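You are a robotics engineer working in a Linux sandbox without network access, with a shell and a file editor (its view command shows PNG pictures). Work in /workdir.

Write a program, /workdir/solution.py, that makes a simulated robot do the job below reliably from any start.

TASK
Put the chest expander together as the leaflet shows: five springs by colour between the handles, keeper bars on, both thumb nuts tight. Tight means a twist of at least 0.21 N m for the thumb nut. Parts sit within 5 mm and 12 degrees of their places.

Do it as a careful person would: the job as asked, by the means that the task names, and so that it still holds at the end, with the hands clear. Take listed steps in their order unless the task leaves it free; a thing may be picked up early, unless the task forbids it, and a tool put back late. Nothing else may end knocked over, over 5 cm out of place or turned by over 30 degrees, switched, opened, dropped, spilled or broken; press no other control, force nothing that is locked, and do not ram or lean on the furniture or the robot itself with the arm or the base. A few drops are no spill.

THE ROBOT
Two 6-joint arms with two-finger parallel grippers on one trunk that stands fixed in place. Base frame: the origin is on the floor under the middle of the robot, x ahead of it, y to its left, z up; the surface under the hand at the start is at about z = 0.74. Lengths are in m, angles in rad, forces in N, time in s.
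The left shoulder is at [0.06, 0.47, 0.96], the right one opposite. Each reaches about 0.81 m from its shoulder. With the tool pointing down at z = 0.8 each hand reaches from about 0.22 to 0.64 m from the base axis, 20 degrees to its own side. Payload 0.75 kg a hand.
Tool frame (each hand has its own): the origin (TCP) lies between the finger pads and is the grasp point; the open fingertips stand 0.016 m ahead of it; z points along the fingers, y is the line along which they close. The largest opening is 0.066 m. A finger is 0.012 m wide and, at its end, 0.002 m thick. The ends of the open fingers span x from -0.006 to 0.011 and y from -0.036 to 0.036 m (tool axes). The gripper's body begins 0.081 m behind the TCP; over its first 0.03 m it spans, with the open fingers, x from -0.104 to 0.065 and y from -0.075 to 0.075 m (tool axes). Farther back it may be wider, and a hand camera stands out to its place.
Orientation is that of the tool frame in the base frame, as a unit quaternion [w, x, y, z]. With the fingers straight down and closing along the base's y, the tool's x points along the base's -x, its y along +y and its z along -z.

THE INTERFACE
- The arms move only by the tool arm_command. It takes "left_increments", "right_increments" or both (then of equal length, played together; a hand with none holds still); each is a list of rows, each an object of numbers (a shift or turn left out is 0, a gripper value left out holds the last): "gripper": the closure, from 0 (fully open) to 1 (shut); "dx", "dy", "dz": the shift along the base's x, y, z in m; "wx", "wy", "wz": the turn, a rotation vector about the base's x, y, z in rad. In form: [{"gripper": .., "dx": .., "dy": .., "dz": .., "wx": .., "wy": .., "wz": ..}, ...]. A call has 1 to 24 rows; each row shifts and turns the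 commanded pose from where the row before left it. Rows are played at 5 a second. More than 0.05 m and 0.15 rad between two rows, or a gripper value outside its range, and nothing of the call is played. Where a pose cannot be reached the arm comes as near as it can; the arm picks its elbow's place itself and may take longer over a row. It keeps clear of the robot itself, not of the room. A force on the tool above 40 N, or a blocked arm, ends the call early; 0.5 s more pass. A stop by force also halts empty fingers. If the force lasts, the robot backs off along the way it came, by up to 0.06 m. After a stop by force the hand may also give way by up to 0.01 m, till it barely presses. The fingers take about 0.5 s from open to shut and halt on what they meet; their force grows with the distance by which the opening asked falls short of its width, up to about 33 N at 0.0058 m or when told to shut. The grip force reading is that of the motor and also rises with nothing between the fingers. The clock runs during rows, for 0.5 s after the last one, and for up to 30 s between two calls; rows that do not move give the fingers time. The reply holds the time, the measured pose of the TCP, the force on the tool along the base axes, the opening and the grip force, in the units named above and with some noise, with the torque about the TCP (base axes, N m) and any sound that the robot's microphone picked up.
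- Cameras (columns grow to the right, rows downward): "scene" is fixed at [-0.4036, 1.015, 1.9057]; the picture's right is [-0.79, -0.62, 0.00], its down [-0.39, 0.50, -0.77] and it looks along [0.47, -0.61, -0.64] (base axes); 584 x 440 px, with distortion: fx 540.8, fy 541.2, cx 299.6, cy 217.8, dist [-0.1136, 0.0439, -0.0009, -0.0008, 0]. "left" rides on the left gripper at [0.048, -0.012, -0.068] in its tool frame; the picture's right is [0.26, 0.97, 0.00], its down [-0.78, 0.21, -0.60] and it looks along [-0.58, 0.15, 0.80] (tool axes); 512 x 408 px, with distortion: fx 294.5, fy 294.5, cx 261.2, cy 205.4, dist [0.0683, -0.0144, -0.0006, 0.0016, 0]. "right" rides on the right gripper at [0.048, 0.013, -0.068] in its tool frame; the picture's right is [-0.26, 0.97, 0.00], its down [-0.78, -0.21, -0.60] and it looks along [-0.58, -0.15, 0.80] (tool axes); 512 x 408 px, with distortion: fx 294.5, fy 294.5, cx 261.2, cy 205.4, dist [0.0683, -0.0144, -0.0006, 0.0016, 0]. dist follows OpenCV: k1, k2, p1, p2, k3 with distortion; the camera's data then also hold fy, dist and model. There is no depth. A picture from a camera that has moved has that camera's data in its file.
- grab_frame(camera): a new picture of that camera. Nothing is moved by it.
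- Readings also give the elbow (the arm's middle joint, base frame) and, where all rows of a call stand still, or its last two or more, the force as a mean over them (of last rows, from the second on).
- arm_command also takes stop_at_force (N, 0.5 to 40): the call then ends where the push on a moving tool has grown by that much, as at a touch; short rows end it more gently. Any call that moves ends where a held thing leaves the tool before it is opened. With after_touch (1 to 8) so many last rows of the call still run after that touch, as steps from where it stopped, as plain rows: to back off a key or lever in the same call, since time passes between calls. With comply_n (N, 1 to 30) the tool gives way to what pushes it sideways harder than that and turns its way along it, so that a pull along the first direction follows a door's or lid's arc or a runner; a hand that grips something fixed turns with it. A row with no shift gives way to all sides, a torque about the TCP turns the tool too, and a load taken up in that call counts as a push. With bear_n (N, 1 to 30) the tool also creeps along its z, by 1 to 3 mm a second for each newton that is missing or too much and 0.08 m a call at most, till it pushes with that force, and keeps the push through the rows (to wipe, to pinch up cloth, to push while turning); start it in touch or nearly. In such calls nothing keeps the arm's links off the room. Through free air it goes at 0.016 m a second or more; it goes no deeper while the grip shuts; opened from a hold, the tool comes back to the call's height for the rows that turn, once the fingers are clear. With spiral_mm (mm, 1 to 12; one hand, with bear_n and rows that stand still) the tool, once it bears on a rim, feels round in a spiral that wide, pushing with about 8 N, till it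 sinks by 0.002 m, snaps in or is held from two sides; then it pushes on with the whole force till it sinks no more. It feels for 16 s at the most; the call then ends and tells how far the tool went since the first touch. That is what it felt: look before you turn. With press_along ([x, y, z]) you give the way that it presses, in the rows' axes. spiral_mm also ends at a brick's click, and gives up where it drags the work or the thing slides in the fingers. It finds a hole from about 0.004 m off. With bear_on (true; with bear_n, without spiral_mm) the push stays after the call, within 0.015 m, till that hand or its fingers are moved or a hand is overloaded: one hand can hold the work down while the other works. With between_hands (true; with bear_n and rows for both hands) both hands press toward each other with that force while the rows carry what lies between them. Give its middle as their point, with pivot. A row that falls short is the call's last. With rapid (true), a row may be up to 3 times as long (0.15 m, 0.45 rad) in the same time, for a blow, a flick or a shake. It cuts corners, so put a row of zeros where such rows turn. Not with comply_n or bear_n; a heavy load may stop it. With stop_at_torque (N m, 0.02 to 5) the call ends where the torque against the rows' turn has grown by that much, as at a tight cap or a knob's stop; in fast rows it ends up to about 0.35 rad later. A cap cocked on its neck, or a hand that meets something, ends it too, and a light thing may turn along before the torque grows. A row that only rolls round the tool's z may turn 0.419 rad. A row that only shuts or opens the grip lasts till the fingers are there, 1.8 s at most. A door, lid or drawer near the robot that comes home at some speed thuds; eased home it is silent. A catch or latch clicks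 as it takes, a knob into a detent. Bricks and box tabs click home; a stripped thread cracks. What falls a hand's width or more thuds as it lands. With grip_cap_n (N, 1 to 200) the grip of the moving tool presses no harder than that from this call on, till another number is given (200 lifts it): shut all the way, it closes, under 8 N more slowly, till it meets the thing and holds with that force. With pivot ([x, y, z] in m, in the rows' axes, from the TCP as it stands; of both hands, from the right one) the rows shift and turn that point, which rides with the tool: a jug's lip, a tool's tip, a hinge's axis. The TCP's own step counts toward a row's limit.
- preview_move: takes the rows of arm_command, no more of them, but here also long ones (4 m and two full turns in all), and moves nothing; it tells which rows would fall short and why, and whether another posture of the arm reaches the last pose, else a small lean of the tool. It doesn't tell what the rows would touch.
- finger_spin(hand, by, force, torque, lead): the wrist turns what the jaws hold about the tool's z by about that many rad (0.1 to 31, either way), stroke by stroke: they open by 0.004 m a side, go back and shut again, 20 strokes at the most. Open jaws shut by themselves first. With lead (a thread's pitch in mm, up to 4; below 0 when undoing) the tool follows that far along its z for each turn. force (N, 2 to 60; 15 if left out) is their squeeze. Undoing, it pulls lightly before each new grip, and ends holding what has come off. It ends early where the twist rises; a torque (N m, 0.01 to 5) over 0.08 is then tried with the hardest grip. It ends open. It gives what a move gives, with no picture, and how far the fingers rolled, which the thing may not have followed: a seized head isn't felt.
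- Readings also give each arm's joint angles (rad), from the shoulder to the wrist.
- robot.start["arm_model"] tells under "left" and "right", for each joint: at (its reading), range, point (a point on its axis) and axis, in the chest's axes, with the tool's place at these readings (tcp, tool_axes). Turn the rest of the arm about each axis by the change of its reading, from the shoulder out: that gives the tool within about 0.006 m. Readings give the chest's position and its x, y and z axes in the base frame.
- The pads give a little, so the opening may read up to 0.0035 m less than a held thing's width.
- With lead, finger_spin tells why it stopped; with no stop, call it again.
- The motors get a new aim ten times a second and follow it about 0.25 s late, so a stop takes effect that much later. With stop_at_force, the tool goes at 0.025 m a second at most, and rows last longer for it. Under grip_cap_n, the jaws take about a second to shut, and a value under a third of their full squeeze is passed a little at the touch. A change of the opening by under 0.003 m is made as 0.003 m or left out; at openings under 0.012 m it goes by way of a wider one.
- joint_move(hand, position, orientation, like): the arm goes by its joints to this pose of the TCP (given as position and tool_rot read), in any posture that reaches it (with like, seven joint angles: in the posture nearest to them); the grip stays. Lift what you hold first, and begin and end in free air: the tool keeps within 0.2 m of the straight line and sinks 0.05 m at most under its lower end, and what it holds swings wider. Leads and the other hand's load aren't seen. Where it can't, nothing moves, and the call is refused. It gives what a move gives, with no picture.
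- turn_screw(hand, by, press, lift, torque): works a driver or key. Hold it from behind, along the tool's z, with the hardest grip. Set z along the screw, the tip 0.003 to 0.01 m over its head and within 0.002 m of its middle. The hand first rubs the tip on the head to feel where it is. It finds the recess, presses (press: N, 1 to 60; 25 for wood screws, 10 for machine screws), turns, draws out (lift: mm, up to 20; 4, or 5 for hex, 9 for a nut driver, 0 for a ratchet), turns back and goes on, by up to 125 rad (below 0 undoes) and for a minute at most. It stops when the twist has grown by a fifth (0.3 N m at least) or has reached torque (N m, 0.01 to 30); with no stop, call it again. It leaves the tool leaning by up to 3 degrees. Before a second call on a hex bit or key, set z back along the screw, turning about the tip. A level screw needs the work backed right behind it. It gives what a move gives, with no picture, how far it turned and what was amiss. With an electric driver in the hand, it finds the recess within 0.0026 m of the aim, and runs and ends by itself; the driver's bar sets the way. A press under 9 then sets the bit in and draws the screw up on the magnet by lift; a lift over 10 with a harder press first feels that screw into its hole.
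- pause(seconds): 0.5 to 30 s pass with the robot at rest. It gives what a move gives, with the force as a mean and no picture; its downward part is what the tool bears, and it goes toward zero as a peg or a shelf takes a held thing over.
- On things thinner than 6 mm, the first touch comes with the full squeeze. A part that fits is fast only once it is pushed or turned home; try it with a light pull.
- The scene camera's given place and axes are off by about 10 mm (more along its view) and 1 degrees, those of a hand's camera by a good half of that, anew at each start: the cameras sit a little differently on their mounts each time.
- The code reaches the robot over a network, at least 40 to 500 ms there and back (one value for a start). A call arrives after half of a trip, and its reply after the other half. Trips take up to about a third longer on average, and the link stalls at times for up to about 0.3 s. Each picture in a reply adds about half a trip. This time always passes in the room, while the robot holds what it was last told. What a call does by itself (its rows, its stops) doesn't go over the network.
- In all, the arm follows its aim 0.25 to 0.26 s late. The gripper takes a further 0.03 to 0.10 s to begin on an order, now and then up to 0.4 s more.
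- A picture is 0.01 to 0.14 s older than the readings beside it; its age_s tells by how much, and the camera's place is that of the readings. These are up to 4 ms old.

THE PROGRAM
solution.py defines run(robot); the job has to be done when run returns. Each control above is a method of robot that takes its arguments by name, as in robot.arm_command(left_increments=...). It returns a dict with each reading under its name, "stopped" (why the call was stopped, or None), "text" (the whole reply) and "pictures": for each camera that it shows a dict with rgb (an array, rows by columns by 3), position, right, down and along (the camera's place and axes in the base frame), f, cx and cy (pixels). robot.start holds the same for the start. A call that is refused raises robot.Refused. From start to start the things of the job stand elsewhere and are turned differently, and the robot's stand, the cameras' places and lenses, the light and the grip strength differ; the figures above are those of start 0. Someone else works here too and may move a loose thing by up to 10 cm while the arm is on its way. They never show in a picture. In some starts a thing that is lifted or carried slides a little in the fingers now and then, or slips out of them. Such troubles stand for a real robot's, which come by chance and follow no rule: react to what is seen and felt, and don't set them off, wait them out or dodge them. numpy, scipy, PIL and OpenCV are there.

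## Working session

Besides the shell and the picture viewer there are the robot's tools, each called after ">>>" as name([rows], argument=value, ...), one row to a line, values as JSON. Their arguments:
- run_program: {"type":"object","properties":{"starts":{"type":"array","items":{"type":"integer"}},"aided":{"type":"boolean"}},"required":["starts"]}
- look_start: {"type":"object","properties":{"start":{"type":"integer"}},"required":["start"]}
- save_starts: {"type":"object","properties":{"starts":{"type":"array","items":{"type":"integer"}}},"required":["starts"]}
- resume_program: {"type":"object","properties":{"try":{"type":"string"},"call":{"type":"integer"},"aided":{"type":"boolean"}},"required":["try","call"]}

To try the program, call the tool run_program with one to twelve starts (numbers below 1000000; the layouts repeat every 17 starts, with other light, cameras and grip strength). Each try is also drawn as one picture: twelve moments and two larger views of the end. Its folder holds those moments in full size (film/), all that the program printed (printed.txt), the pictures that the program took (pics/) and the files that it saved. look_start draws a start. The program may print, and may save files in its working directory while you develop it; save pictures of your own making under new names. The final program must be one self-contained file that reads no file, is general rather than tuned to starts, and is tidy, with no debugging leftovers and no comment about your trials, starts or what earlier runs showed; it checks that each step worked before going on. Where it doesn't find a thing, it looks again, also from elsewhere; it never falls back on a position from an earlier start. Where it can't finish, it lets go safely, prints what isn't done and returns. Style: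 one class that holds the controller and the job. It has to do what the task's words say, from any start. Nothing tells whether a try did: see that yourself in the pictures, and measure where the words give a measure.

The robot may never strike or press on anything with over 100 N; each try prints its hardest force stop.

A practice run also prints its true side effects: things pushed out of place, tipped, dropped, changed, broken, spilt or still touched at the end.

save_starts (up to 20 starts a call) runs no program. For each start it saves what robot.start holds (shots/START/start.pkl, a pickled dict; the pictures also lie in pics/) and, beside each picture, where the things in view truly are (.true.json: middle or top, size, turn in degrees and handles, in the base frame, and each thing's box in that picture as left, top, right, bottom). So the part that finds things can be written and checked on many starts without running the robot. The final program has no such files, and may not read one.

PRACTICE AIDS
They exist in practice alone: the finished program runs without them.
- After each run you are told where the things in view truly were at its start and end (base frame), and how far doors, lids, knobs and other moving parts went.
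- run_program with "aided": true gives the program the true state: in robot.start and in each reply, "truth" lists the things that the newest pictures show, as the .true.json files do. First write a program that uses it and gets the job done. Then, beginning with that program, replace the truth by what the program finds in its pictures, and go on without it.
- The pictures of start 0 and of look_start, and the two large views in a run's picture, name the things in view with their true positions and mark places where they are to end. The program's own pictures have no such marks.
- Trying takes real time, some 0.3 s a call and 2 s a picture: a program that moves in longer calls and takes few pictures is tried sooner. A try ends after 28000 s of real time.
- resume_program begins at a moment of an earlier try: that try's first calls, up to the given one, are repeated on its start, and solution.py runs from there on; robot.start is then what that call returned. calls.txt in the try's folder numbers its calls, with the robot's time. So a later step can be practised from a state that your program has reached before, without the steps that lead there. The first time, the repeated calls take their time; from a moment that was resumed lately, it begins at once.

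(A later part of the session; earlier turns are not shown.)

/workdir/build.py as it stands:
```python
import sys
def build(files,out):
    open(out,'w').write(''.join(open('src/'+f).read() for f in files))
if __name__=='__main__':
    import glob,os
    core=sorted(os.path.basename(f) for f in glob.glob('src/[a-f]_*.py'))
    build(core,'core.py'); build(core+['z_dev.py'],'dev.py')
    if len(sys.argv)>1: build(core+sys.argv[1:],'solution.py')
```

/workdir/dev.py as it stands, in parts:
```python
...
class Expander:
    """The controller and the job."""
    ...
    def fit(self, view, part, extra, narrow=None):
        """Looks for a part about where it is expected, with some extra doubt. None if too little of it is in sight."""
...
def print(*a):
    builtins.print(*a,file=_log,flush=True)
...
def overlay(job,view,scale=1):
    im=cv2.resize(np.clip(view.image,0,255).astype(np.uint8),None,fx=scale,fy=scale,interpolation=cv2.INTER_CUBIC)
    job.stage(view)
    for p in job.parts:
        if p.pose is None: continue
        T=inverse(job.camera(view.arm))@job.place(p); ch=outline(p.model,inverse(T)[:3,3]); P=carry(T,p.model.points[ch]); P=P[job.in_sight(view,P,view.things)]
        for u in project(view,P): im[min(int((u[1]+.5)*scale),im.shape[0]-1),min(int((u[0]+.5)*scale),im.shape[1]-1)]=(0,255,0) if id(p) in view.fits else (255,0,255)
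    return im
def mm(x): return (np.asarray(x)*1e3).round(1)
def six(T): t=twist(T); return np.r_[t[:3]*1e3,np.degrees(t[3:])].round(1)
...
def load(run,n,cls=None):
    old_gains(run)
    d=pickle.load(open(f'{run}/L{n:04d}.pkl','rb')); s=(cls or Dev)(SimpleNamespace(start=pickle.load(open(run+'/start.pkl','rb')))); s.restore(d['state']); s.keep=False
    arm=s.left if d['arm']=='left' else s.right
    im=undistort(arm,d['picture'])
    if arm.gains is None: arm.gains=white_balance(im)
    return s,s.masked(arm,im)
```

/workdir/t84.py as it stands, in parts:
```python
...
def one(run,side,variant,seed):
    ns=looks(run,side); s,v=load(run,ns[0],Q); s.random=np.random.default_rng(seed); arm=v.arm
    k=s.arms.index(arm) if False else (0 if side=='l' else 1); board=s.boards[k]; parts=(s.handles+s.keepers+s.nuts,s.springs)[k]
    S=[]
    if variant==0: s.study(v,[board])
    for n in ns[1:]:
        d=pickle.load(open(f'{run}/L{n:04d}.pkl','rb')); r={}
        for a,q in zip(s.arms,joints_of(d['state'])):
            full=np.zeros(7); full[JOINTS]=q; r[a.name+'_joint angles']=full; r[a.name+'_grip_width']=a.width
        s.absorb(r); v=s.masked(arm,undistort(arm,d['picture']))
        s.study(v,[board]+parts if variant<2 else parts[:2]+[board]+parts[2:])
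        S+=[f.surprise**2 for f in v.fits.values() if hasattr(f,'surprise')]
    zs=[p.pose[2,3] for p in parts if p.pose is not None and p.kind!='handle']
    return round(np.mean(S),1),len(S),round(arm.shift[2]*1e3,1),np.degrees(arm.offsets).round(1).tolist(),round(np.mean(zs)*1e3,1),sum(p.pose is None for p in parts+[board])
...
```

```bash
cd /workdir; cat src/a_geom.py
```

```text
"""Assembles the chest expander: two handles, five springs, two keeper bars, two thumb nuts.

The hand cameras fit edge models of the parts. One Kalman filter holds the poses of all parts
together with the errors of both arms, so every picture also calibrates the arm that took it.
Lengths are in metres and angles in radians; the part drawings are in millimetres.
"""
import itertools
from collections import Counter
from functools import partial
from types import SimpleNamespace

import cv2
import numpy as np
from scipy.spatial import ConvexHull
from scipy.spatial.transform import Rotation

TABLE = 0.74                        # height of the table top
BOARD = 0.008                       # thickness of the two boards
PITCH = 0.028                       # from peg to peg
JOINTS = [0, 1, 3, 4, 5, 6]         # the readings that belong to real joints
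SENSES = 8                          # edge directions that are told apart
HUES = {"orange": (28, 7), "yellow": (47, 10), "blue": (218, 18), "red": (2, 11)}       # and their spread, in degrees
TINTS = list(HUES) + ["dark", "steel", "pale"]
TIP = np.array([0.004, 0, 0.016])   # the middle between the fingertips in the tool frame
EYES = np.array([(-0.12, 0, 0), (0.12, 0, 0)])          # of a spring
HOLES = np.array([(0, -0.03, 0), (0, 0.03, 0)])         # points that steer a keeper bar
WHOLE = SimpleNamespace(low=np.array([-0.218, -0.072, 0]), high=np.array([0.218, 0.072, 0]))     # the expander
MAP_CORNER, MAP_SIZE, MAP_PITCH = np.array([0.1, -0.9]), (200, 450), 0.004     # the map of the table


# ---------------------------------------------------------------------------------- geometry

def turn(vector):
    return Rotation.from_rotvec(vector).as_matrix()


def frame(position=(0, 0, 0), rotation=(0, 0, 0)):
    """A 4 x 4 pose from a position and a rotation vector or matrix."""
    pose = np.eye(4)
    pose[:3, :3] = rotation if np.ndim(rotation) == 2 else turn(np.array(rotation, float))
    pose[:3, 3] = position
    return pose


def flat(x, y, z, yaw=0.0):
    return frame((x, y, z), (0, 0, yaw))


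def inverse(pose):
    return frame(-pose[:3, :3].T @ pose[:3, 3], pose[:3, :3].T)


def carry(pose, points):
    return np.asarray(points) @ pose[:3, :3].T + pose[:3, 3]


def step(six):
    return frame(six[:3], six[3:])


def twist(pose):
    return np.r_[pose[:3, 3], Rotation.from_matrix(pose[:3, :3]).as_rotvec()]


def adjoint(pose):
    """Carries a small twist (shift, turn) out of the given frame."""
    rotation = pose[:3, :3]
    return np.block([[rotation, np.cross(pose[:3, 3], rotation.T).T], [np.zeros((3, 3)), rotation]])


def bearing(vector):
    return np.arctan2(vector[..., 1], vector[..., 0])


def yaw_of(pose):
    return bearing(pose[..., :3, 0])


def wrap(angle, period=2 * np.pi):
    return (angle + period / 2) % period - period / 2


def spread(*sigmas):
    return np.diag(np.square(sigmas))


# ------------------------------------------------------------------------------- part models

def box(xs, ys, zs, bevel=0.0):
    ranges = np.array([xs, ys, zs], float)
    inner = ranges + [bevel, -bevel]
    return np.array([corner for k in range(3) for corner in itertools.product(
        *[ranges[i] if i == k else inner[i] for i in range(3)])])


def lathe(axis, centre, profile, sides=24):
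    """Rings about a coordinate axis, given as (place along it, radius)."""
    angle = np.arange(sides) * 2 * np.pi / sides
    rings = [np.c_[np.full(sides, at), radius * np.cos(angle), radius * np.sin(angle)] for at, radius in profile]
    return np.roll(np.vstack(rings), axis, axis=1) + centre


def shape(solids, rims=(), tints=(), length=None, spacing=1.5, crease=60, period=np.pi):
    """Samples the edges of convex solids and the rims of holes. Tints are coloured spots on top;
    the period is the turn after which the thing looks alike, 0 for a round one."""
    edges, planes = [], []
    for corners in solids:
        corners = np.unique(corners, axis=0) * 1e-3
        hull = ConvexHull(corners)
        normals = hull.equations[:, :3]
        planes.append(np.unique(hull.equations.round(6), axis=0))
        for i, k in np.argwhere(hull.neighbors > np.arange(len(normals))[:, None]):
            first, second = normals[i], normals[hull.neighbors[i, k]]
            if first @ second < 0.9998:
                edges.append((*corners[np.delete(hull.simplices[i], k)], first, second, first + second,
                              first @ second < np.cos(np.radians(crease))))
    for ring in rims:
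        ring, up = ring * 1e-3, np.cross(ring[1] - ring[0], ring[2] - ring[1])
        edges += [(a, b, up, up, ring.mean(0) - a, True) for a, b in zip(ring, np.roll(ring, 1, axis=0))]
    samples = []
    for a, b, *rest in edges:
        count = max(1, round(np.linalg.norm(b - a) * 1e3 / spacing))
        samples += [(a + (b - a) * (k + 0.5) / count, (b - a) / count, *rest) for k in range(count)]
    points, runs, first, second, outward, sharp = map(np.array, zip(*samples))
    weights = np.ones(len(points))
    if length is not None:
        weights[np.abs(runs[:, length]) < 0.95 * np.linalg.norm(runs, axis=1)] = 2.5
    spots = [(*spot, TINTS.index(tint)) for tint, places in tints for spot in places]
    spots = np.array(spots, float).reshape(-1, 4)
    return SimpleNamespace(points=points, runs=runs, first=first, second=second, outward=outward, sharp=sharp,
                           weights=weights, trust=weights, planes=planes, period=period, angle=0, low=points.min(0),
                           high=points.max(0), spots=spots[:, :3] * 1e-3, tints=spots[:, 3].astype(int))


def handle_shape(barred=False):
    """Origin under the stud, x toward the springs, y along the bar; with or without its keeper bar."""
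    solids = [box((-11.6, 11.6), (-71.7, 71.7), (0, 10), 0.8),
              lathe(1, (-85.15, 0, 13.25), [(-60.9, 10.5), (-35, 12.55), (0, 12.87), (35, 12.55), (60.9, 10.5)]),
              lathe(2, (0, 0, 0), [(10, 2.9), (32, 2.9), (33, 2.1)], 16)]
    if barred:
        solids.append(box((-10, 10), (-70, 70), (12.5, 21.5)))
    else:
        solids += [lathe(2, (0, y, 0), [(10, 2.6), (20.3, 2.6), (21.8, 1.7)], 16) for y in (-56, -28, 28, 56)]
    holes = [lathe(2, (0, y, 0), [(21.5, 3.32)], 16) for y in (-56, -28, 28, 56) if barred]
    for side in (1, -1):
        solids.append(lathe(1, (-85.15, 0, 13.25), [(side * 60.9, 12.73), (side * 71, 12.73)]))
        solids.append(np.array([(x, side * y, z) for y in (61.4, 70.6)
                                for x, z in ((-10.6, 0.5), (-10.6, 9.67), (-77, 22.35), (-77, 1))]))
    dark = [(-7, y, 10.1) for y in range(-60, 61, 20)] + [(x, y, 9 - x / 5) for x in (-30, -60) for y in (-66, 66)]
    steel = [(x, y, 21.5) for x in (-5, 5) for y in range(-42, 43, 28) if barred]
    orange = [(-85, y, 26.2) for y in range(-50, 51, 10)]
    model = shape(solids, holes, [("orange", orange), ("dark", dark), ("steel", steel)], period=2 * np.pi)
    if barred:
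        model.trust = np.where((model.points[:, 2] > 0.012) & (model.points[:, 0] > -0.0102), 0.15, 1)     # it has play
    return model


def spring_shape(colour):
    """Origin in the middle, x along the spring, the eyes level."""
    solids, rims = [lathe(0, (0, 0, 0), [(-35, 7.5), (35, 7.5)])], []
    for end in (1, -1):
        solids += [lathe(0, (0, 0, 0), [(end * 35, 6.43), (end * 96.35, 6.43), (end * 103.4, 2.6)]),
                   lathe(2, (end * 120, 0, 0), [(-1.25, 8), (1.25, 8)]),
                   box(sorted((end * 103.4, end * 112.6)), (-3.1, 3.1), (-1.25, 1.25))]
        rims.append(lathe(2, (end * 120, 0, 0), [(1.25, 4.2)], 16))
    model = shape(solids, rims, [(colour, [(x, 0, 7.5) for x in range(-30, 31, 6)])], length=0)
    x, y, z = np.abs(model.points.T) * 1e3
    model.weights[(x > 35.1) & (x < 103.5)] = 0.15                          # the ribbed coils have no clear outline
    model.weights[(x > 103.5) & (model.points[:, 2] < 1e-3)] = 0            # only the eyes' upper faces stand out
    model.weights[(x > 103.3) & (x < 113) & (y < 3)] = 0                    # no seams where the solids meet
    model.weights[(x > 34.9) & (x < 35.1) & (np.hypot(y, z) < 7)] = 0
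    return model


def keeper_shape(on_side):
    """Origin under the middle, y along the bar, which lies flat or stands on its narrow side."""
    if on_side:
        x, z, rims = 4.5, 20, [lathe(0, (0, 0, 10), [(side * 4.5, 3.32)], 16)[::side] for side in (1, -1)]
    else:
        x, z, rims = 10, 9, [lathe(2, (0, 0, 0), [(9, 3.32)], 16)]
    holes = [rim + (0, y, 0) for rim in rims for y in range(-56, 57, 28)]
    steel = [(side * x / 2, y, z) for side in (1, -1) for y in range(-42, 43, 28)]
    model = shape([box((-x, x), (-70, 70), (0, z))], holes, [("steel", steel)], length=1)
    if on_side:                                                             # its sides mirror the table
        _, y, z = np.abs(model.points.T) * 1e3
        model.angle, model.weights = np.pi / 2, np.select([z < 0.1, (z > 19.9) & (y > 69.9)], [0.05, 6], 1)
        model.trust = model.weights
    return model


def nut_shape(angle):
    """A nut that rests with its top tipped so far toward x. Origin on the ground under the middle of its disc."""
    def rings(profile, sides):
        return lathe(2, (0, 0, -10), profile, sides) @ turn((0, angle, 0)).T

    solids = [rings([(5, 13.64), (14.8, 13.64)], 36), rings([(0, 7.5), (5, 7.5)], 24)]
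    middle = np.array([0, 0, -np.vstack(solids)[:, 2].min()])
    holes = [rings([(14.8, 2.96)], 16) + middle, rings([(0, 2.96)], 16)[::-1] + middle]
    on_rim = 1 < angle < 2
    face = rings([(14.8, 9) if angle < 1 else (5, 10.6)], 8)
    face = rings([(2, 7.5), (7, 13.64), (13, 13.64)], 12) if on_rim else face
    model = shape([solid + middle for solid in solids], holes, [("yellow", face[face[:, 2] > 0.1] + middle)],
                  period=2 * np.pi * (np.sin(angle) > 0.1))
    model.angle, model.middle = angle, middle[2]
    radius = np.linalg.norm(np.cross(model.points * 1e3 - middle, (np.sin(angle), 0, np.cos(angle))), axis=1)
    hole, hub = (1, 1.5) if on_rim else (5, 0.3)                            # they tell which way round it lies
    model.weights = np.select([radius < 4, radius < 13], [hole, hub], 1)
    return model


def board_shape(tint, rails):
    """Origin under the middle, x along the long side."""
    bare = [(x, y, 8) for x in (-80, -40, 0, 40, 80) for y in (-63, -21, 21, 63)]
    if not rails:
        bare = [(x, y, 8) for x in (-138, -70, 0, 70, 138) for y in (-98, 0, 98) if abs(x) > 100 or y]
    solids = [box((-145, 145), (-105, 105), (0, 8))] + [box((x - 6, x + 6), (-99, 99), (7, 18)) for x in rails]
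    model = shape(solids, tints=[(tint, bare)], spacing=3)
    model.weights *= np.isin(np.round(model.points[:, 2] * 1e3, 2), (8, 18))        # only the upper edges stand out
    return model


def finger_solids(width):
    """The tapering ends of both fingers in the tool frame."""
    section = [(8.87, 0, 1.7, 16), (-1.12, 0, 1.7, 16), (16.3, 3.83, 18.7, -22), (-28.7, 7.66, 35.7, -60)]
    return [np.array([(x, side * (width * 500 + y), z) for x, *ys, z in section for y in ys]) for side in (1, -1)]


def finger_shape(width):
    """Only the outline that stands out against the background, and the hollow in each finger's inner face."""
    def mirrored(points):
        return [np.array([(x, side * (width * 500 + y), z) for x, y, z in points[::side]]) for side in (1, -1)]

    dark = np.vstack(mirrored([(4, 0, 12), (12, 4, 0), (-4, 1, 4)]))
    hollows = mirrored([(2.7, 1.8, -2.1), (-12.9, 6.1, -45), (11.2, 6.1, -45)])
    model = shape(finger_solids(width), hollows, [("dark", dark)], crease=179)
    x, y, z = model.points.T
    inner = (x < -0.002) & (np.abs(y) < width / 2 + 0.006)
    model.weights *= (z > -0.016) | (inner | model.sharp) & (z > -0.04)
    model.trust = model.weights * np.where(model.sharp, 0.2, 1)             # in dim light the hollows hardly show
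    return model


def hand_shape(width):
    """All of a gripper that may hide something."""
    sections = ((-14, 16, 3.5, 19, -19), (-22, 29, 5, 27, -33), (-30, 34, 7, 34, -50), (-40, 34, 9, 42, -80))
    roots = [np.array([(x, side * (width * 500 + y), z) for *xy, z in sections for x in xy[:2] for y in xy[2:]])
             for side in (1, -1)]
    return shape(finger_solids(width) + roots + [box((-104, 65), (-75, 75), (-200, -81))], spacing=50)


def grown(model, margin):
    """The model's bounds with a margin."""
    return SimpleNamespace(low=model.low - margin, high=model.high + margin)


def ground_plan(model, pose):
    """The four corners of the model's bounds on the table."""
    (x0, y0, _), (x1, y1, _) = model.low, model.high
    return carry(pose, [(x0, y0, 0), (x1, y0, 0), (x1, y1, 0), (x0, y1, 0)])[:, :2]


def hidden(model, eye, points, grow=-1.5e-4):
    """Which points the model hides from the eye; all in the model's frame."""
    hit = np.zeros(len(points), bool)
    for planes in model.planes:
        room = grow - planes[:, :3] @ eye - planes[:, 3]
        rate = (points - eye) @ planes[:, :3].T
        share = room / np.where(np.abs(rate) < 1e-12, 1e-12, rate)
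        hit |= np.where(rate < 0, share, 0).max(1) < np.minimum(np.where(rate >= 0, share, 1).min(1), 1)
    return hit


def outline(model, eye):
    """The samples on the silhouette and on the creases that face the eye."""
    sight = eye - model.points
    first, second = (model.first * sight).sum(1) > 0, (model.second * sight).sum(1) > 0
    return np.flatnonzero(((first != second) | (first & model.sharp)) & (model.weights > 0))


# ---------------------------------------------------------------------------------- pictures

def white_balance(image):
    """The gain for each colour that makes the picture's greyish parts, mostly the table, a middle grey."""
    value = image.max(2)
    grey = (np.ptp(image, axis=2) < 0.3 * value) & (value > 0.45 * np.percentile(value, 70))
    return 125 / np.median(image[grey], axis=0)


def prepare(image, valid, gains):
    """The gradients of a balanced picture and its cues: one map for each edge direction and each tint."""
    smooth = cv2.GaussianBlur(image, (0, 0), 0.7)
    gx, gy = cv2.Scharr(smooth, -1, 1, 0) / 32, cv2.Scharr(smooth, -1, 0, 1) / 32
    xx, xy, yy = (np.einsum("ijk,ijk->ij", a, b) for a, b in ((gx, gx), (gx, gy), (gy, gy)))
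    energy = xx + yy + 1e-6
    grain = float(np.sqrt(np.median(energy[valid]))) if valid.any() else 1.0
    strength = energy / (energy + (5 + 2 * grain) ** 2)
    cos, sin = (xx - yy) / energy, 2 * xy / energy
    cues = [strength * np.maximum(cos * float(np.cos(a)) + sin * float(np.sin(a)), 0) ** 2
            for a in np.arange(SENSES) * 2 * np.pi / SENSES]
    hue, saturation, value = cv2.split(cv2.cvtColor(smooth.clip(0) / 255, cv2.COLOR_RGB2HSV))
    raw_hue, _, exposure = cv2.split(cv2.cvtColor(smooth.clip(0) / gains, cv2.COLOR_RGB2HSV))
    glare = np.clip((exposure - 220) / 18, 0, 1)            # an overexposed colour is paler and needs no balancing
    hue = hue + glare * wrap(raw_hue - hue, 360)
    vivid = np.clip((saturation - 0.38) / 0.1 + 2 * glare, 0, 1) * np.clip((value - 0.08) / 0.1, 0, 1)
    cues += [vivid * np.exp(-0.5 * (wrap(hue - middle, 360) / (width * (1 + glare))) ** 2)
             for middle, width in HUES.values()]
    cues += [np.clip(margin / 0.1, 0, 1) for margin in (
        0.47 - value, np.minimum(value - 0.25, 0.5 - saturation), np.minimum(value - 0.48, 0.45 - saturation))]
    return SimpleNamespace(image=image, valid=valid, gx=gx, gy=gy, grain=grain, cues=np.array(cues), blurred={})


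def blurred_cues(view, sigma):
    """The cues, widened so that a near miss still scores; what is out of sight counts little."""
    if sigma not in view.blurred:
        maps = np.array([cv2.GaussianBlur(cue, (0, 0), sigma) for cue in view.cues * view.valid])
        maps[:SENSES] = np.minimum(maps[:SENSES] * max(1.0, 0.7 * sigma), 1)
        maps[:, ~view.valid] = 0.25
        view.blurred[sigma] = maps
    return view.blurred[sigma]


def project(view, points):
    return points[..., :2] / np.maximum(points[..., 2:], 1e-3) * view.lens[0, 0] + view.lens[:2, 2]


def pixels(view, points):
    """Rows and columns of points in the camera's frame, kept within the picture."""
    places = np.rint(project(view, points)).astype(int).clip(0, np.array(view.valid.shape[::-1]) - 1)
    return places[..., 1], places[..., 0]


def image_edges(view, model, pose, chosen):
    """Camera points, pixel places, pixel normals and pixel lengths of the chosen samples."""
    points = carry(pose, model.points[chosen])
    places = project(view, points)
    runs = project(view, points + model.runs[chosen] @ pose[:3, :3].T) - places
    lengths = np.linalg.norm(runs, axis=1) + 1e-9
    return points, places, np.c_[-runs[:, 1], runs[:, 0]] / lengths[:, None], lengths


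def sense_of(normals):
    return np.rint(bearing(normals) / np.pi * SENSES).astype(int) % SENSES


def edge_rates(view, pose, points, normals):
    """Pixels that each edge moves along its normal for a small twist of the model."""
    depth = points[:, 2]
    rates = np.c_[normals, -(normals * points[:, :2]).sum(1) / depth] * (view.lens[0, 0] / depth)[:, None]
    rates = rates @ pose[:3, :3]
    return np.c_[rates, np.cross(carry(inverse(pose), points), rates)]


def nearest_edges(view, places, normals, reach):
    """Offset and strength of the likeliest edge along each normal."""
    along = np.arange(-reach - 1, reach + 1.01, 0.5)
    grid = (places[:, None] + along[None, :, None] * normals[:, None]).astype(np.float32)
    gx, gy = (cv2.remap(g, grid[..., 0], grid[..., 1], cv2.INTER_CUBIC) for g in (view.gx, view.gy))
    nx, ny = normals.T[:, :, None, None]
    across, aside = np.linalg.norm(gx * nx + gy * ny, axis=2), np.linalg.norm(gy * nx - gx * ny, axis=2)
    before, here, after = across[:, :-2], across[:, 1:-1], across[:, 2:]
    peak = (here >= before) & (here > after) & (here > 1.5 * aside[:, 1:-1]) & (here > 1 + 1.5 * view.grain)
    offsets = along[1:-1] + 0.25 * (before - after) / np.minimum(before - 2 * here + after, -1e-6)
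    strengths = peak * here / (here + 8)
    best = (strengths * np.exp(-0.5 * np.minimum(offsets / (0.6 * reach), 30) ** 2)).argmax(1)
    rows = np.arange(len(places))
    return np.where(peak[rows, best], offsets[rows, best], 0), strengths[rows, best]


def search(view, model, pose, doubt, chosen, spots, random):
    """The pose near the expected one that best matches the cues, by sampling ever more narrowly."""
    points, _, normals, lengths = image_edges(view, model, pose, chosen)
    rates = edge_rates(view, pose, points, normals)
    blur = np.sqrt(np.mean(((rates @ doubt) * rates).sum(1)))
    if blur < 0.8:
        return pose
    share = lengths * model.weights[chosen]
    picked = np.searchsorted(np.cumsum(share) / share.sum(), (np.arange(120) + 0.5) / 120)
    probes = np.vstack([model.points[chosen[picked]], model.spots[spots]]).astype(np.float32)
    layers = np.r_[sense_of(normals[picked]), SENSES + model.tints[spots]]
    weights = np.r_[np.full(120, 1 / 120), np.full(len(spots), 0.4 / max(len(model.spots), 1))]
    values, axes = np.linalg.eigh(doubt)
    root = axes * np.sqrt(values.clip(0))
    count = int(np.clip(150 * blur, 300, 2500))
    best, scale = np.zeros((1, 6)), 1.2
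    while blur * scale > 0.6:
        tries = np.vstack([best, best[random.integers(len(best), size=count)] + scale * random.normal(size=(count, 6))])
        moves = tries @ root.T
        rotations = (pose[:3, :3] @ turn(moves[:, 3:])).astype(np.float32)
        moved = probes @ rotations.transpose(0, 2, 1) + carry(pose, moves[:, :3]).astype(np.float32)[:, None]
        cues = blurred_cues(view, 1 if blur * scale < 4 else 2.5 if blur * scale < 12 else 5)
        scores = cues[(layers, *pixels(view, moved))] @ weights - 0.004 * np.square(tries).sum(1)
        best, scale = tries[np.argsort(-scores)[:max(6, count // 40)]], scale * 0.6
    return pose @ step(root @ best[0])


def refine(view, model, pose, expected, doubt, chosen):
    """Fits the samples to the nearest edges. Gives the pose, what the picture tells of it, the share of the outline
    that is matched, and as merit the length by which that exceeds the rest."""
    prior = np.zeros((7, 7))
    prior[:6, :6], prior[6, 6] = np.linalg.inv(doubt + 1e-12 * np.eye(6)), 1 / 0.3 ** 2
    swell = 0.0
    for reach in (4, 3, 3, 2, 2, 1.5, 1.5):
        points, places, normals, lengths = image_edges(view, model, pose, chosen)
        rates = edge_rates(view, pose, points, normals)
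        rates = np.c_[rates, np.sign((rates[:, :3] * model.outward[chosen]).sum(1))]
        offsets, strengths = nearest_edges(view, places + swell * rates[:, 6:] * normals, normals, reach)
        weights = strengths * np.minimum(lengths / 3, 1) * np.minimum(model.trust[chosen], 1)
        weights /= (1 + (offsets / (0.5 * reach)) ** 2) ** 2 * 0.5 ** 2
        info, pull = rates.T @ (rates * weights[:, None]), rates.T @ (weights * offsets)
        change = np.linalg.solve(info + prior, pull + prior @ np.r_[twist(inverse(pose) @ expected), -swell])
        pose, swell, pull = pose @ step(change[:6]), swell + change[6], pull - info @ change
    # All outlines may look a little too wide or too narrow; that freedom is taken out of the result.
    link = info[:6, 6] / (info[6, 6] + prior[6, 6])
    pull = pull[:6] - link * (pull[6] - prior[6, 6] * swell)
    info = info[:6, :6] - np.outer(link, info[6, :6])
    middle = np.average(points, axis=0, weights=lengths)
    lever = adjoint(frame(carry(inverse(pose), middle)))
    floor = lever @ spread(*[1e-4 + 5e-4 * middle[2]] * 3, *[0.002] * 3) @ lever.T
    soften = np.linalg.inv(np.eye(6) + info @ floor)
    near = np.maximum(1.0, 3.5e-4 * view.lens[0, 0] / points[:, 2])
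    matched = (strengths > 0) & (np.abs(offsets) < near)
    likeness, trusted = (np.average(matched, weights=lengths * w[chosen]) for w in (model.weights, model.trust))
    return SimpleNamespace(pose=pose, info=soften @ info, pull=soften @ pull, likeness=likeness, surprise=0.0,
                           support=max(likeness, trusted), merit=(matched - 0.5) @ (lengths * model.weights[chosen]))


def from_above(view, camera, height, corner, size, pitch):
    """The picture as a map of a level plane: columns along x and rows along y from the corner."""
    plane = inverse(camera) @ np.array([[pitch, 0, corner[0]], [0, pitch, corner[1]], [0, 0, height], [0, 0, 1]])
    warp = dict(M=view.lens @ plane[:3], dsize=size, flags=cv2.INTER_LINEAR | cv2.WARP_INVERSE_MAP)
    ahead = np.add.outer(np.arange(size[1]) * plane[2, 1], np.arange(size[0]) * plane[2, 0]) + plane[2, 2] > 0.02
    return cv2.warpPerspective(view.image, borderMode=cv2.BORDER_REPLICATE, **warp), \
        (cv2.warpPerspective(view.valid.astype(np.float32), **warp) > 0.99) & ahead


def match(cues, model, pitch):
    """Best score and heading of the model's top view at every place of a map of cues."""
    chosen = outline(model, np.array([1e-3, 1e-3, 10.0]))
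    chosen = chosen[~hidden(model, np.array([1e-3, 1e-3, 10.0]), model.points[chosen])]
    share = np.linalg.norm(model.runs[chosen, :2], axis=1) * model.weights[chosen]
    chosen = chosen[np.searchsorted(np.cumsum(share) / share.sum(), (np.arange(60) + 0.5) / 60)]
    probes = np.vstack([model.points[chosen], model.spots])
    weights = np.r_[np.full(60, 1 / 60), np.full(len(model.spots), 0.6 / len(model.spots))].astype(np.float32)
    pad = int(np.linalg.norm(probes, axis=1).max() / pitch) + 2
    rows, columns = cues.shape[1:]
    padded = np.pad(cues, ((0, 0), (pad, pad), (pad, pad)), constant_values=0.25)
    best, heading = np.zeros((2, rows, columns), np.float32)
    for yaw in np.arange(0, max(model.period, 0.01), np.radians(4)):
        rotation = turn((0, 0, yaw))
        runs = model.runs[chosen] @ rotation.T
        layers = np.r_[sense_of(np.c_[-runs[:, 1], runs[:, 0]]), SENSES + model.tints]
        total = np.zeros((rows, columns), np.float32)
        for layer, weight, (x, y, _) in zip(layers, weights, np.rint(probes @ rotation.T / pitch).astype(int) + pad):
            total += weight * padded[layer, y:y + rows, x:x + columns]
        heading[total > best] = yaw
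        best = np.maximum(best, total)
    return best, heading


# -------------------------------------------------------------------------------- kinematics

def chain(arm, joints):
    """The tool's pose at these joint angles, and the twist that each joint gives it."""
    pose, pivots, axes = np.eye(4), [], []
    for point, axis, rotation in zip(arm.points, arm.axes, turn(arm.axes * (joints - arm.zero)[:, None])):
        pivots.append(carry(pose, point))
        axes.append(pose[:3, :3] @ axis)
        pose = pose @ frame(point - rotation @ point, rotation)
    return pose @ arm.home, np.hstack([np.cross(pivots, axes), axes]).T


def solve(arm, goal, joints):
    """The joint angles near the given ones that put the tool at the goal, or None."""
    for _ in range(40):
        pose, twists = chain(arm, joints)
        gap, rates = twist(inverse(pose) @ goal), adjoint(inverse(pose)) @ twists
        if np.abs(gap).max() < 1e-5:
            return joints
        change = np.linalg.solve(rates.T @ rates + 1e-6 * np.eye(6), rates.T @ gap)
        joints = joints + change * min(1, 0.4 / np.abs(change).max())
        joints[2] = max(joints[2], 0.25)
    return None


def downward(position, yaw, tilt=0.0, lean=0.0):
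    """A tool pose with the fingers down and its x along the heading. They tilt toward its -x and lean sideways."""
    return flat(*position, yaw) @ frame(rotation=(np.pi + lean, 0, 0)) @ frame(rotation=(0, -tilt, 0))


def strain(arm, poses):
    """A quick measure of how hard these tool poses are for an arm, there and somewhat higher; infinite if too hard."""
    wrist = poses[..., :3, 3] - 0.2 * poses[..., :3, 2] - arm.points[1] - arm.shift
    radius = np.hypot(wrist[..., 0], wrist[..., 1])
    stretch = np.hypot(radius, np.maximum(np.abs(wrist[..., 2]), np.abs(wrist[..., 2] + 0.08)))
    roll = np.abs(wrap(yaw_of(poses) - bearing(wrist) + np.pi))
    cost = np.maximum(stretch - 0.56, 0) * 8 + np.maximum(0.3 - radius, 0) * 5 + 0.02 * roll ** 2
    return np.where((stretch < 0.596) & (radius > 0.2) & (roll < 2.75), cost, np.inf)


def holds(places, leans=(0,), tilts=(0, 0.17, 0.32, 0.45, -0.17, -0.32)):
    """Tool poses in a part's frame. A place is (middle of the fingertips, heading, width, cost, is it round)."""
    found = []
    for place, tilt, lean in itertools.product(places, tilts, leans):
        tip, yaw, width, cost, is_round = place
        tip = np.array(tip) * 1e-3 + (0, 0, 0.004 * abs(tilt) + 0.002 * abs(lean))
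        found.append(SimpleNamespace(pose=downward(tip, yaw, tilt, lean) @ frame(-TIP), width=width * 1e-3,
                                     tilt=tilt, lean=lean, round=is_round,
                                     cost=cost + abs(tilt) * (1.5 if tilt < 0 else 1) + 4 * abs(lean)))
    return found


def inside(model, points, grow):
    """Which points lie in the model, grown by so much."""
    return np.any([(points @ planes[:, :3].T + planes[:, 3]).max(1) < grow for planes in model.planes], axis=0)


def raised(pose, height):
    return frame((0, 0, height)) @ pose


class Expander:
    """The controller and the job."""

    OFFSETS = np.full(6, 0.04)                                  # how far the joint readings may be off
    SHIFT = np.full(3, 0.004)                                   # and the whole arm
    PLAY = np.array([1.2, 1.2, 1.5, 2.0, 2.0, 2.5]) * 1e-3     # slack between a motor and its link
    BAND = np.array([5, 13, 9.5, 3, 2, 3]) * 1e-3              # first guess of how far each joint trails its aim
    SAG = np.array([0, -12, -6, 0, -6, 0]) * 1e-3               # and of how far it hangs off its aim
    OPEN = 0.066
    NUT = np.array([0.0025, 0, 0.021])                          # the foot of a nut that is turned, in the tool frame
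    TWIST = 0.21                                                # N m that make a nut tight
    STIFFNESS = 25.0                                            # of the wrist's roll, in N m for a radian
    SPARE = 0.0007                                              # the skew that tightening the second nut takes back
    CLEAR = TABLE + 0.1                                         # the TCP's least height on the way
```

>>> save_starts(starts=[335])

```text
shots/335: start.pkl, pics/000_scene.true.json, pics/000_right.true.json, pics/000_left.true.json
```

```bash
cd /workdir; python3 build.py; export OMP_NUM_THREADS=1; cat > t90.py <<'E'
import sys,pickle,json,glob
from dev import *
import dev
dev.print=lambda *a:None
run='runs/045_start335'
for n in (46,49,52,55,59,62,65,68,71,74):
    d=pickle.load(open(f'{run}/L{n:04d}.pkl','rb'))
    s,v=load(run,n)
    a=v.arm
    builtins.print(n,'off',np.degrees(a.offsets).round(2),'shift',mm(a.shift),'mount',six(a.mount))
    for p in [s.boards[1]]+s.springs:
        if p.pose is not None: builtins.print('    ',p.name,six(p.pose))
p=d['picture']; builtins.print({k:v for k,v in p.items() if k!='rgb'})
E
python3 t90.py; cat shots/335/pics/*right*.true.json | head -60
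```

```text
46 off [0. 0. 0. 0. 0. 0.] shift [0. 0. 0.] mount [ 50.1  11.2 -75.9 -25.5 -33.  100.9]
49 off [ 0.71 -0.66 -1.34 -1.57  1.38 -0.79] shift [0.3 0.1 1.6] mount [ 50.1  11.2 -75.9 -25.5 -33.  100.9]
     dark board [ 435.1 -408.   739.9    0.    -0.   168.5]
     yellow spring [ 428.6 -410.5  764.1   -4.   -17.2  168. ]
     blue spring [ 447.5 -325.4  760.8   -4.9  -19.   166.9]
     red spring [ 401.4 -506.5  764.6   -0.9   13.4  168.3]
     blue spring [ 421.5 -453.3  761.3   -1.5   10.9  168.2]
     yellow spring [ 436.9 -368.4  764.    -1.6    6.7  168. ]
52 off [-0.66  1.05 -2.9  -1.73  1.12 -1.43] shift [ 0.3 -0.6  1.7] mount [ 50.1  11.2 -75.8 -25.5 -33.  100.9]
     dark board [ 437.3 -420.7  739.8    0.    -0.   167.9]
     yellow spring [ 439.5 -417.1  765.6   -2.7   -9.1  167.7]
     blue spring [ 458.3 -333.1  764.1   -4.1  -14.2  166.7]
     red spring [ 410.5 -511.   768.3   -0.2    6.9  167.8]
     blue spring [ 429.6 -458.3  768.3    0.2    7.2  167.7]
     yellow spring [ 448.6 -375.3  765.1   -1.2    7.3  167.4]
55 off [-1.57  4.16 -5.53 -1.81  0.66 -2.1 ] shift [ 0.4 -0.9  4.1] mount [ 50.1  11.1 -75.9 -25.5 -32.9 100.9]
     dark board [ 455.1 -422.9  739.8    0.     0.   167.5]
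     yellow spring [ 452.6 -424.   762.4   -1.2   -3.2  167.4]
     blue spring [ 475.7 -336.   764.2   -4.1  -14.5  166.5]
     red spring [ 424.2 -517.2  764.7    0.5    6.3  167.4]
     blue spring [ 442.3 -464.9  766.3    0.6    7.3  167.5]
     yellow spring [ 462.3 -382.3  760.6   -1.1    3.5  167. ]
59 off [-1.26  4.04 -4.56 -1.46 -0.29 -0.24] shift [-0.3  0.4  7. ] mount [ 50.   11.1 -76.  -25.4 -32.8 100.9]
     dark board [ 452.8 -406.   739.8   -0.    -0.   165.8]
     yellow spring [ 452.2 -413.7  759.6   -2.    -2.8  163.9]
     blue spring [ 473.  -325.6  761.5    0.6    1.1  165.8]
     red spring [ 419.5 -511.9  764.     0.6    5.9  165.8]
     blue spring [ 439.  -460.2  765.9    0.7    6.7  165.9]
     yellow spring [ 463.5 -367.6  759.1    0.4    7.3  165.9]
62 off [0. 0. 0. 0. 0. 0.] shift [0. 0. 0.] mount [ 50.   11.1 -76.1 -25.3 -32.8 100.9]
65 off [-0.33 -0.83 -1.21 -1.08  1.57  0.13] shift [ 0.3 -0.   1.6] mount [ 50.   11.1 -76.1 -25.3 -32.8 100.9]
     dark board [ 429.9 -413.9  739.9    0.    -0.   166.3]
     yellow spring [ 434.7 -374.9  764.4   -2.2   -5.3  166.1]
     blue spring [ 415.1 -458.6  762.2   -0.9   11.8  166.2]
     red spring [ 395.  -511.8  762.3   -2.9   -7.8  166.8]
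     blue spring [ 445.  -332.5  763.3   -0.9   11.2  165.1]
     yellow spring [ 424.7 -416.6  763.4   -2.3   -4.4  166.4]
68 off [-1.11 -1.73 -0.9  -1.11  2.29  1.34] shift [ 0.  -0.9 -1. ] mount [ 50.   11.1 -76.1 -25.3 -32.8 100.9]
     dark board [ 422.8 -423.1  739.9    0.     0.   164.1]
     yellow spring [ 435.4 -380.2  769.1   -0.8   -5.4  164.2]
     blue spring [ 411.9 -461.8  769.7    0.5    2.9  164.4]
     red spring [ 390.1 -512.9  770.2    0.9    2.6  164.3]
     blue spring [ 446.7 -339.2  770.4    1.3   16.7  162.9]
     yellow spring [ 424.9 -421.3  766.9   -0.9   -0.2  164.3]
71 off [-4.02 -1.77 -0.35 -1.31  2.15  3.6 ] shift [ 0.4 -4.7  1.7] mount [ 50.   11.  -76.1 -25.4 -32.7 100.9]
     dark board [ 426.8 -451.4  739.9   -0.     0.   159.4]
     yellow spring [ 435.5 -408.6  772.4    0.5   -3.4  159. ]
     blue spring [ 406.5 -487.6  769.9    1.     2.4  159.3]
     red spring [ 380.2 -536.9  770.7    1.3    3.3  159.2]
     blue spring [ 450.  -369.3  772.4    1.5    3.2  158.9]
     yellow spring [ 421.2 -447.9  770.9    0.9    0.8  159.1]
74 off [-4.79 -0.26 -2.27 -1.33  2.39  1.98] shift [ 2.6 -6.2  1.4] mount [ 50.   10.9 -76.1 -25.4 -32.7 100.9]
     dark board [ 437.3 -455.8  739.9   -0.     0.   160.2]
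     yellow spring [ 447.8 -413.8  772.8    0.4   -5.   160.1]
     blue spring [ 418.  -492.5  770.     1.     2.4  160.1]
     red spring [ 393.3 -544.   771.2    1.7    4.2  159.9]
     blue spring [ 462.1 -374.6  772.4    1.4    2.2  160.1]
     yellow spring [ 433.6 -454.4  771.5    0.9   -0.7  160.1]
{'position': array([ 0.1642, -0.1283,  1.1133]), 'right': array([-0.0509,  0.9987,  0.0066]), 'down': array([0.8128, 0.0376, 0.5813]), 'along': array([ 0.5802,  0.0349, -0.8137]), 'f': 294.5, 'cx': 261.2, 'cy': 205.4, 'fy': 294.5, 'dist': array([ 0.0683, -0.0144, -0.0006,  0.0016,  0.    ]), 'model': 'radial', 'age_s': 0.031}
{"time_s": 0.0, "things": [{"name": "expander handle", "centre": [0.415, 0.074, 0.756], "size": [0.11, 0.144, 0.033], "yaw": -81.0, "tilt": 0, "foot_top_z": [0.74, 0.773], "box": [495, -9, 529, 84]}, {"name": "expander handle", "centre": [0.376, 0.238, 0.764], "size": [0.11, 0.144, 0.033], "yaw": -1.0, "tilt": 0, "foot_top_z": [0.748, 0.781]}, {"name": "yellow expander spring", "centre": [0.437, -0.373, 0.759], "size": [0.256, 0.016, 0.014], "yaw": -15.0, "tilt": 0, "foot_top_z": [0.752, 0.766], "box": [166, 29, 209, 206]}, {"name": "blue expander spring", "centre": [0.448, -0.333, 0.759], "size": [0.256, 0.016, 0.014], "yaw": -15.0, "tilt": 0, "foot_top_z": [0.752, 0.766], "box": [202, 29, 234, 206]}, {"name": "red expander spring", "centre": [0.394, -0.506, 0.759], "size": [0.256, 0.016, 0.014], "yaw": 165.0, "tilt": 0, "foot_top_z": [0.752, 0.766], "box": [43, 23, 120, 196]}, {"name": "blue expander spring", "centre": [0.415, -0.454, 0.759], "size": [0.256, 0.016, 0.014], "yaw": -15.0, "tilt": 0, "foot_top_z": [0.752, 0.766], "box": [94, 30, 152, 182]}, {"name": "yellow expander spring", "centre": [0.426, -0.414, 0.759], "size": [0.256, 0.016,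 0.014], "yaw": -15.0, "tilt": 0, "foot_top_z": [0.752, 0.766], "box": [130, 30, 185, 206]}, {"name": "keeper bar", "centre": [0.499, 0.276, 0.752], "size": [0.02, 0.14, 0.009], "yaw": 1.0, "tilt": 0, "foot_top_z": [0.748, 0.757]}, {"name": "keeper bar", "centre": [0.554, 0.276, 0.752], "size": [0.02, 0.14, 0.009], "yaw": 1.0, "tilt": 0, "foot_top_z": [0.748, 0.757]}, {"name": "thumb nut", "centre": [0.338, 0.346, 0.755], "size": [0.028, 0.028, 0.015], "yaw": -89.0, "tilt": 0, "foot_top_z": [0.748, 0.763]}, {"name": "thumb nut", "centre": [0.413, 0.347, 0.755], "size": [0.028, 0.028, 0.015], "yaw": -89.0, "tilt": 0, "foot_top_z": [0.748, 0.763]}, {"name": "expander spring board", "centre": [0.426, -0.414, 0.749], "size": [0.21, 0.29, 0.018], "yaw": -105.0, "tilt": 0, "foot_top_z": [0.74, 0.758], "box": [43, 5, 243, 209]}, {"name": "expander parts board", "centre": [0.439, 0.275, 0.744], "size": [0.21, 0.29, 0.008], "yaw": -89.0, "tilt": 0, "foot_top_z": [0.74, 0.748]}]}
```

```bash
cd /workdir; export OMP_NUM_THREADS=1; cat > t91.py <<'E'
import sys,pickle,json,glob
from dev import *
import dev
dev.print=lambda *a:None
run='runs/045_start335'
class Q(Dev):
    study=Expander.study
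ims=[]
s,v=load(run,46,Q)
s.study(v,[s.boards[1]]+s.springs)
a=overlay(s,v,3)[0:700,400:1200]; b=cv2.resize(np.clip(v.image*1.6,0,255).astype(np.uint8),None,fx=3,fy=3,interpolation=cv2.INTER_CUBIC)[0:700,400:1200]
cv2.imwrite('tmp/m.png',np.hstack([a,b])[...,::-1])
for p in [s.boards[1]]+s.springs: builtins.print(p.name,six(p.pose))
E
python3 t91.py
```

```text
dark board [ 435.1 -408.   739.9    0.    -0.   168.5]
yellow spring [ 428.6 -410.5  764.1   -4.   -17.2  168. ]
blue spring [ 447.5 -325.4  760.8   -4.9  -19.   166.9]
red spring [ 401.4 -506.5  764.6   -0.9   13.4  168.3]
blue spring [ 421.5 -453.3  761.3   -1.5   10.9  168.2]
yellow spring [ 436.9 -368.4  764.    -1.6    6.7  168. ]
```

View /workdir/tmp/m.png

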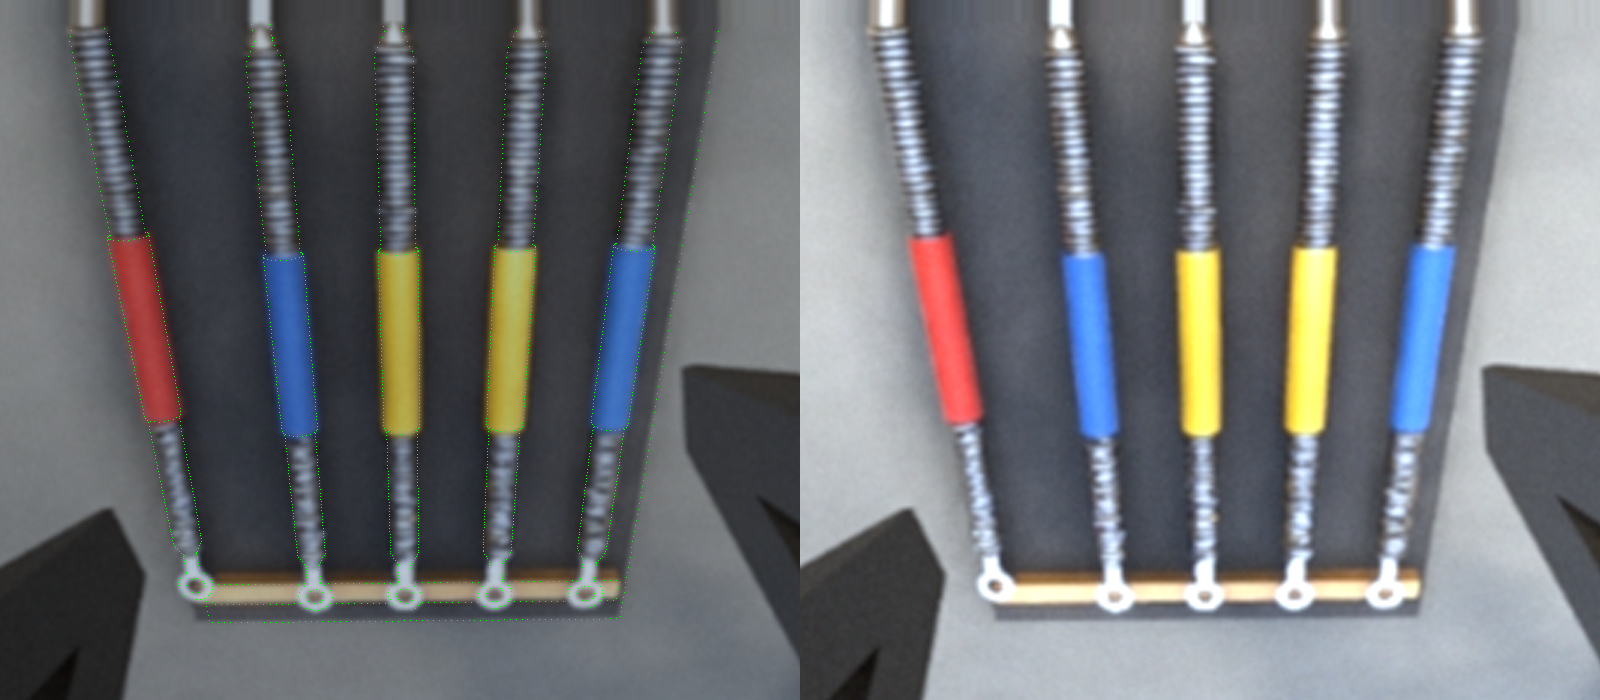

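```bash
cd /workdir; export OMP_NUM_THREADS=1; sed -i 's/s.study(v,\[board\]+parts if variant<2 else parts\[:2\]+\[board\]+parts\[2:\])/s.study(v,[board]+parts if variant<2 else parts[:2]+[board]+parts[2:] if variant==2 else parts+[board])/' t84.py; grep -n "s.study" t84.py; ls -d runs/045* runs/042* runs/039* runs/038* | wc -l; ls runs/042*/L0046.pkl runs/039*/L0046.pkl runs/038*/L0046.pkl 2>/dev/null | wc -l; time python3 t84.py r "[1,3]" "[0,1,2]" runs/045_start335 runs/045_start318
```

```text
27:    if variant==0: s.study(v,[board])
33:        s.study(v,[board]+parts if variant<2 else parts[:2]+[board]+parts[2:] if variant==2 else parts+[board])
48
24
045_start335 0 1 6.7 24 -3.2 [2.8, 0.3, -3.2, -1.8, 2.6, 2.8] 767.7 0
045_start335 0 3 1.6 21 0.2 [0.1, 1.0, -1.6, -1.6, -0.1, 2.3] 760.5 1
045_start335 1 1 8.5 25 -3.3 [3.0, 0.2, -3.0, -1.6, 2.5, 2.5] 768.7 0
045_start335 1 3 1.2 21 -0.3 [0.5, 1.1, -1.3, -1.6, -0.4, 2.4] 758.4 1
045_start335 2 1 8.1 25 -1.5 [-2.6, 0.2, -2.7, -1.7, 2.1, 2.8] 768.2 0
045_start335 2 3 1.4 21 0.5 [0.3, 0.9, -1.4, -1.6, -0.2, 2.4] 760.4 1
045_start318 0 1 5.5 29 0.7 [0.6, 0.8, -2.6, -1.1, 1.2, 0.9] 764.1 0
045_start318 0 3 1.0 24 -0.8 [0.7, 1.2, -1.6, -1.7, -0.2, 2.6] 758.4 1
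045_start318 1 1 5.2 29 1.1 [-3.9, 0.9, -2.6, -1.2, 1.2, 0.9] 764.0 0
045_start318 1 3 0.9 24 -0.3 [0.7, 1.1, -1.5, -1.7, -0.2, 2.7] 759.3 1
045_start318 2 1 5.5 29 1.6 [-4.8, 1.5, -3.2, -1.2, 1.5, 0.7] 764.4 0
045_start318 2 3 1.0 24 -0.2 [0.7, 1.2, -1.4, -1.7, -0.4, 2.7] 758.5 1
real	1m28.425s
user	1m23.151s
sys	0m1.528s
```

```bash
cd /workdir; export OMP_NUM_THREADS=1; cat > t91.py <<'E'
import sys,pickle,json,glob
from dev import *
import dev
dev.print=lambda *a:None
run='runs/045_start335'
class Q(Dev):
    study=Expander.study
    def note(s,view,part,fit,lead):
        builtins.print('  note',part.name,round(lead,2),fit and (round(fit.support,2),round(fit.tint,2),round(fit.share,2)))
for n in (46,62):
    s,v=load(run,n,Q)
    s.study(v,s.springs+[s.boards[1]])
    for p in [s.boards[1]]+s.springs: builtins.print(p.name,None if p.pose is None else six(p.pose))
E
python3 t91.py
```

```text
  note yellow spring 1.02 (np.float64(0.79), np.float32(0.84), 0.86)
  note yellow spring 0.97 (np.float64(0.82), np.float32(0.62), 0.84)
  note blue spring 1.09 (np.float64(0.74), np.float32(1.0), 0.87)
  note blue spring 1.08 (np.float64(0.76), np.float32(1.0), 0.85)
  note red spring 1.07 (np.float64(0.82), np.float32(0.99), 0.84)
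  note blue spring 1.09 (np.float64(0.85), np.float32(1.0), 0.61)
  note blue spring 1.08 (np.float64(0.75), np.float32(1.0), 0.87)
  note yellow spring 1.03 (np.float64(0.86), np.float32(1.0), 0.62)
  note yellow spring 0.99 (np.float64(0.82), np.float32(0.61), 0.85)
  note dark board 1.1 (np.float64(0.93), np.float32(1.0), 0.43)
  note dark board 0.93 (np.float64(0.53), np.float32(0.96), 0.35)
  note dark board 0.88 (np.float64(0.44), np.float32(0.99), 0.52)
  note dark board 0.8 (np.float64(0.17), np.float32(1.0), 0.79)
  note dark board 0.76 (np.float64(0.19), np.float32(1.0), 0.42)
  note dark board 0.76 (np.float64(0.13), np.float32(0.97), 0.68)
dark board None
yellow spring [ 417.3 -399.1  760.     1.2   11.5  166.1]
blue spring [ 440.3 -314.2  757.4   -0.7    5.3  165.2]
red spring [ 386.6 -493.4  758.2   -0.4   -5.4  166.7]
blue spring [ 408.5 -441.2  756.4    0.7    7.5  166.4]
yellow spring [ 427.8 -357.1  760.4    0.1    3.2  166. ]
  note yellow spring 1.07 (np.float64(0.86), np.float32(0.96), 0.8)
  note yellow spring 1.07 (np.float64(0.84), np.float32(1.0), 0.8)
  note blue spring 1.11 (np.float64(0.79), np.float32(1.0), 0.8)
  note blue spring 1.09 (np.float64(0.78), np.float32(1.0), 0.79)
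  note red spring 1.08 (np.float64(0.79), np.float32(1.0), 0.77)
  note blue spring 1.1 (np.float64(0.81), np.float32(1.0), 0.45)
  note blue spring 1.09 (np.float64(0.79), np.float32(1.0), 0.79)
  note yellow spring 1.09 (np.float64(0.88), np.float32(0.94), 0.54)
  note yellow spring 1.09 (np.float64(0.83), np.float32(1.0), 0.8)
  note dark board 1.1 (np.float64(0.91), np.float32(1.0), 0.43)
  note dark board 0.85 (np.float64(0.43), np.float32(0.93), 0.51)
  note dark board 0.85 (np.float64(0.59), np.float32(0.84), 0.41)
  note dark board 0.83 (np.float64(0.21), np.float32(1.0), 0.7)
  note dark board 0.75 (np.float64(0.09), np.float32(0.9), 0.66)
  note dark board 0.7 (np.float64(0.47), np.float32(0.75), 0.46)
dark board None
yellow spring [ 427.2 -364.4  760.1   -0.6   -6.9  166.4]
blue spring [ 408.  -447.9  757.4    0.8   10.7  166.6]
red spring [ 388.1 -500.6  757.6   -1.2  -10.5  166.9]
blue spring [ 437.5 -322.   759.1    0.6    9.9  165.6]
yellow spring [ 417.6 -406.   758.7   -0.7   -5.5  166.7]
```

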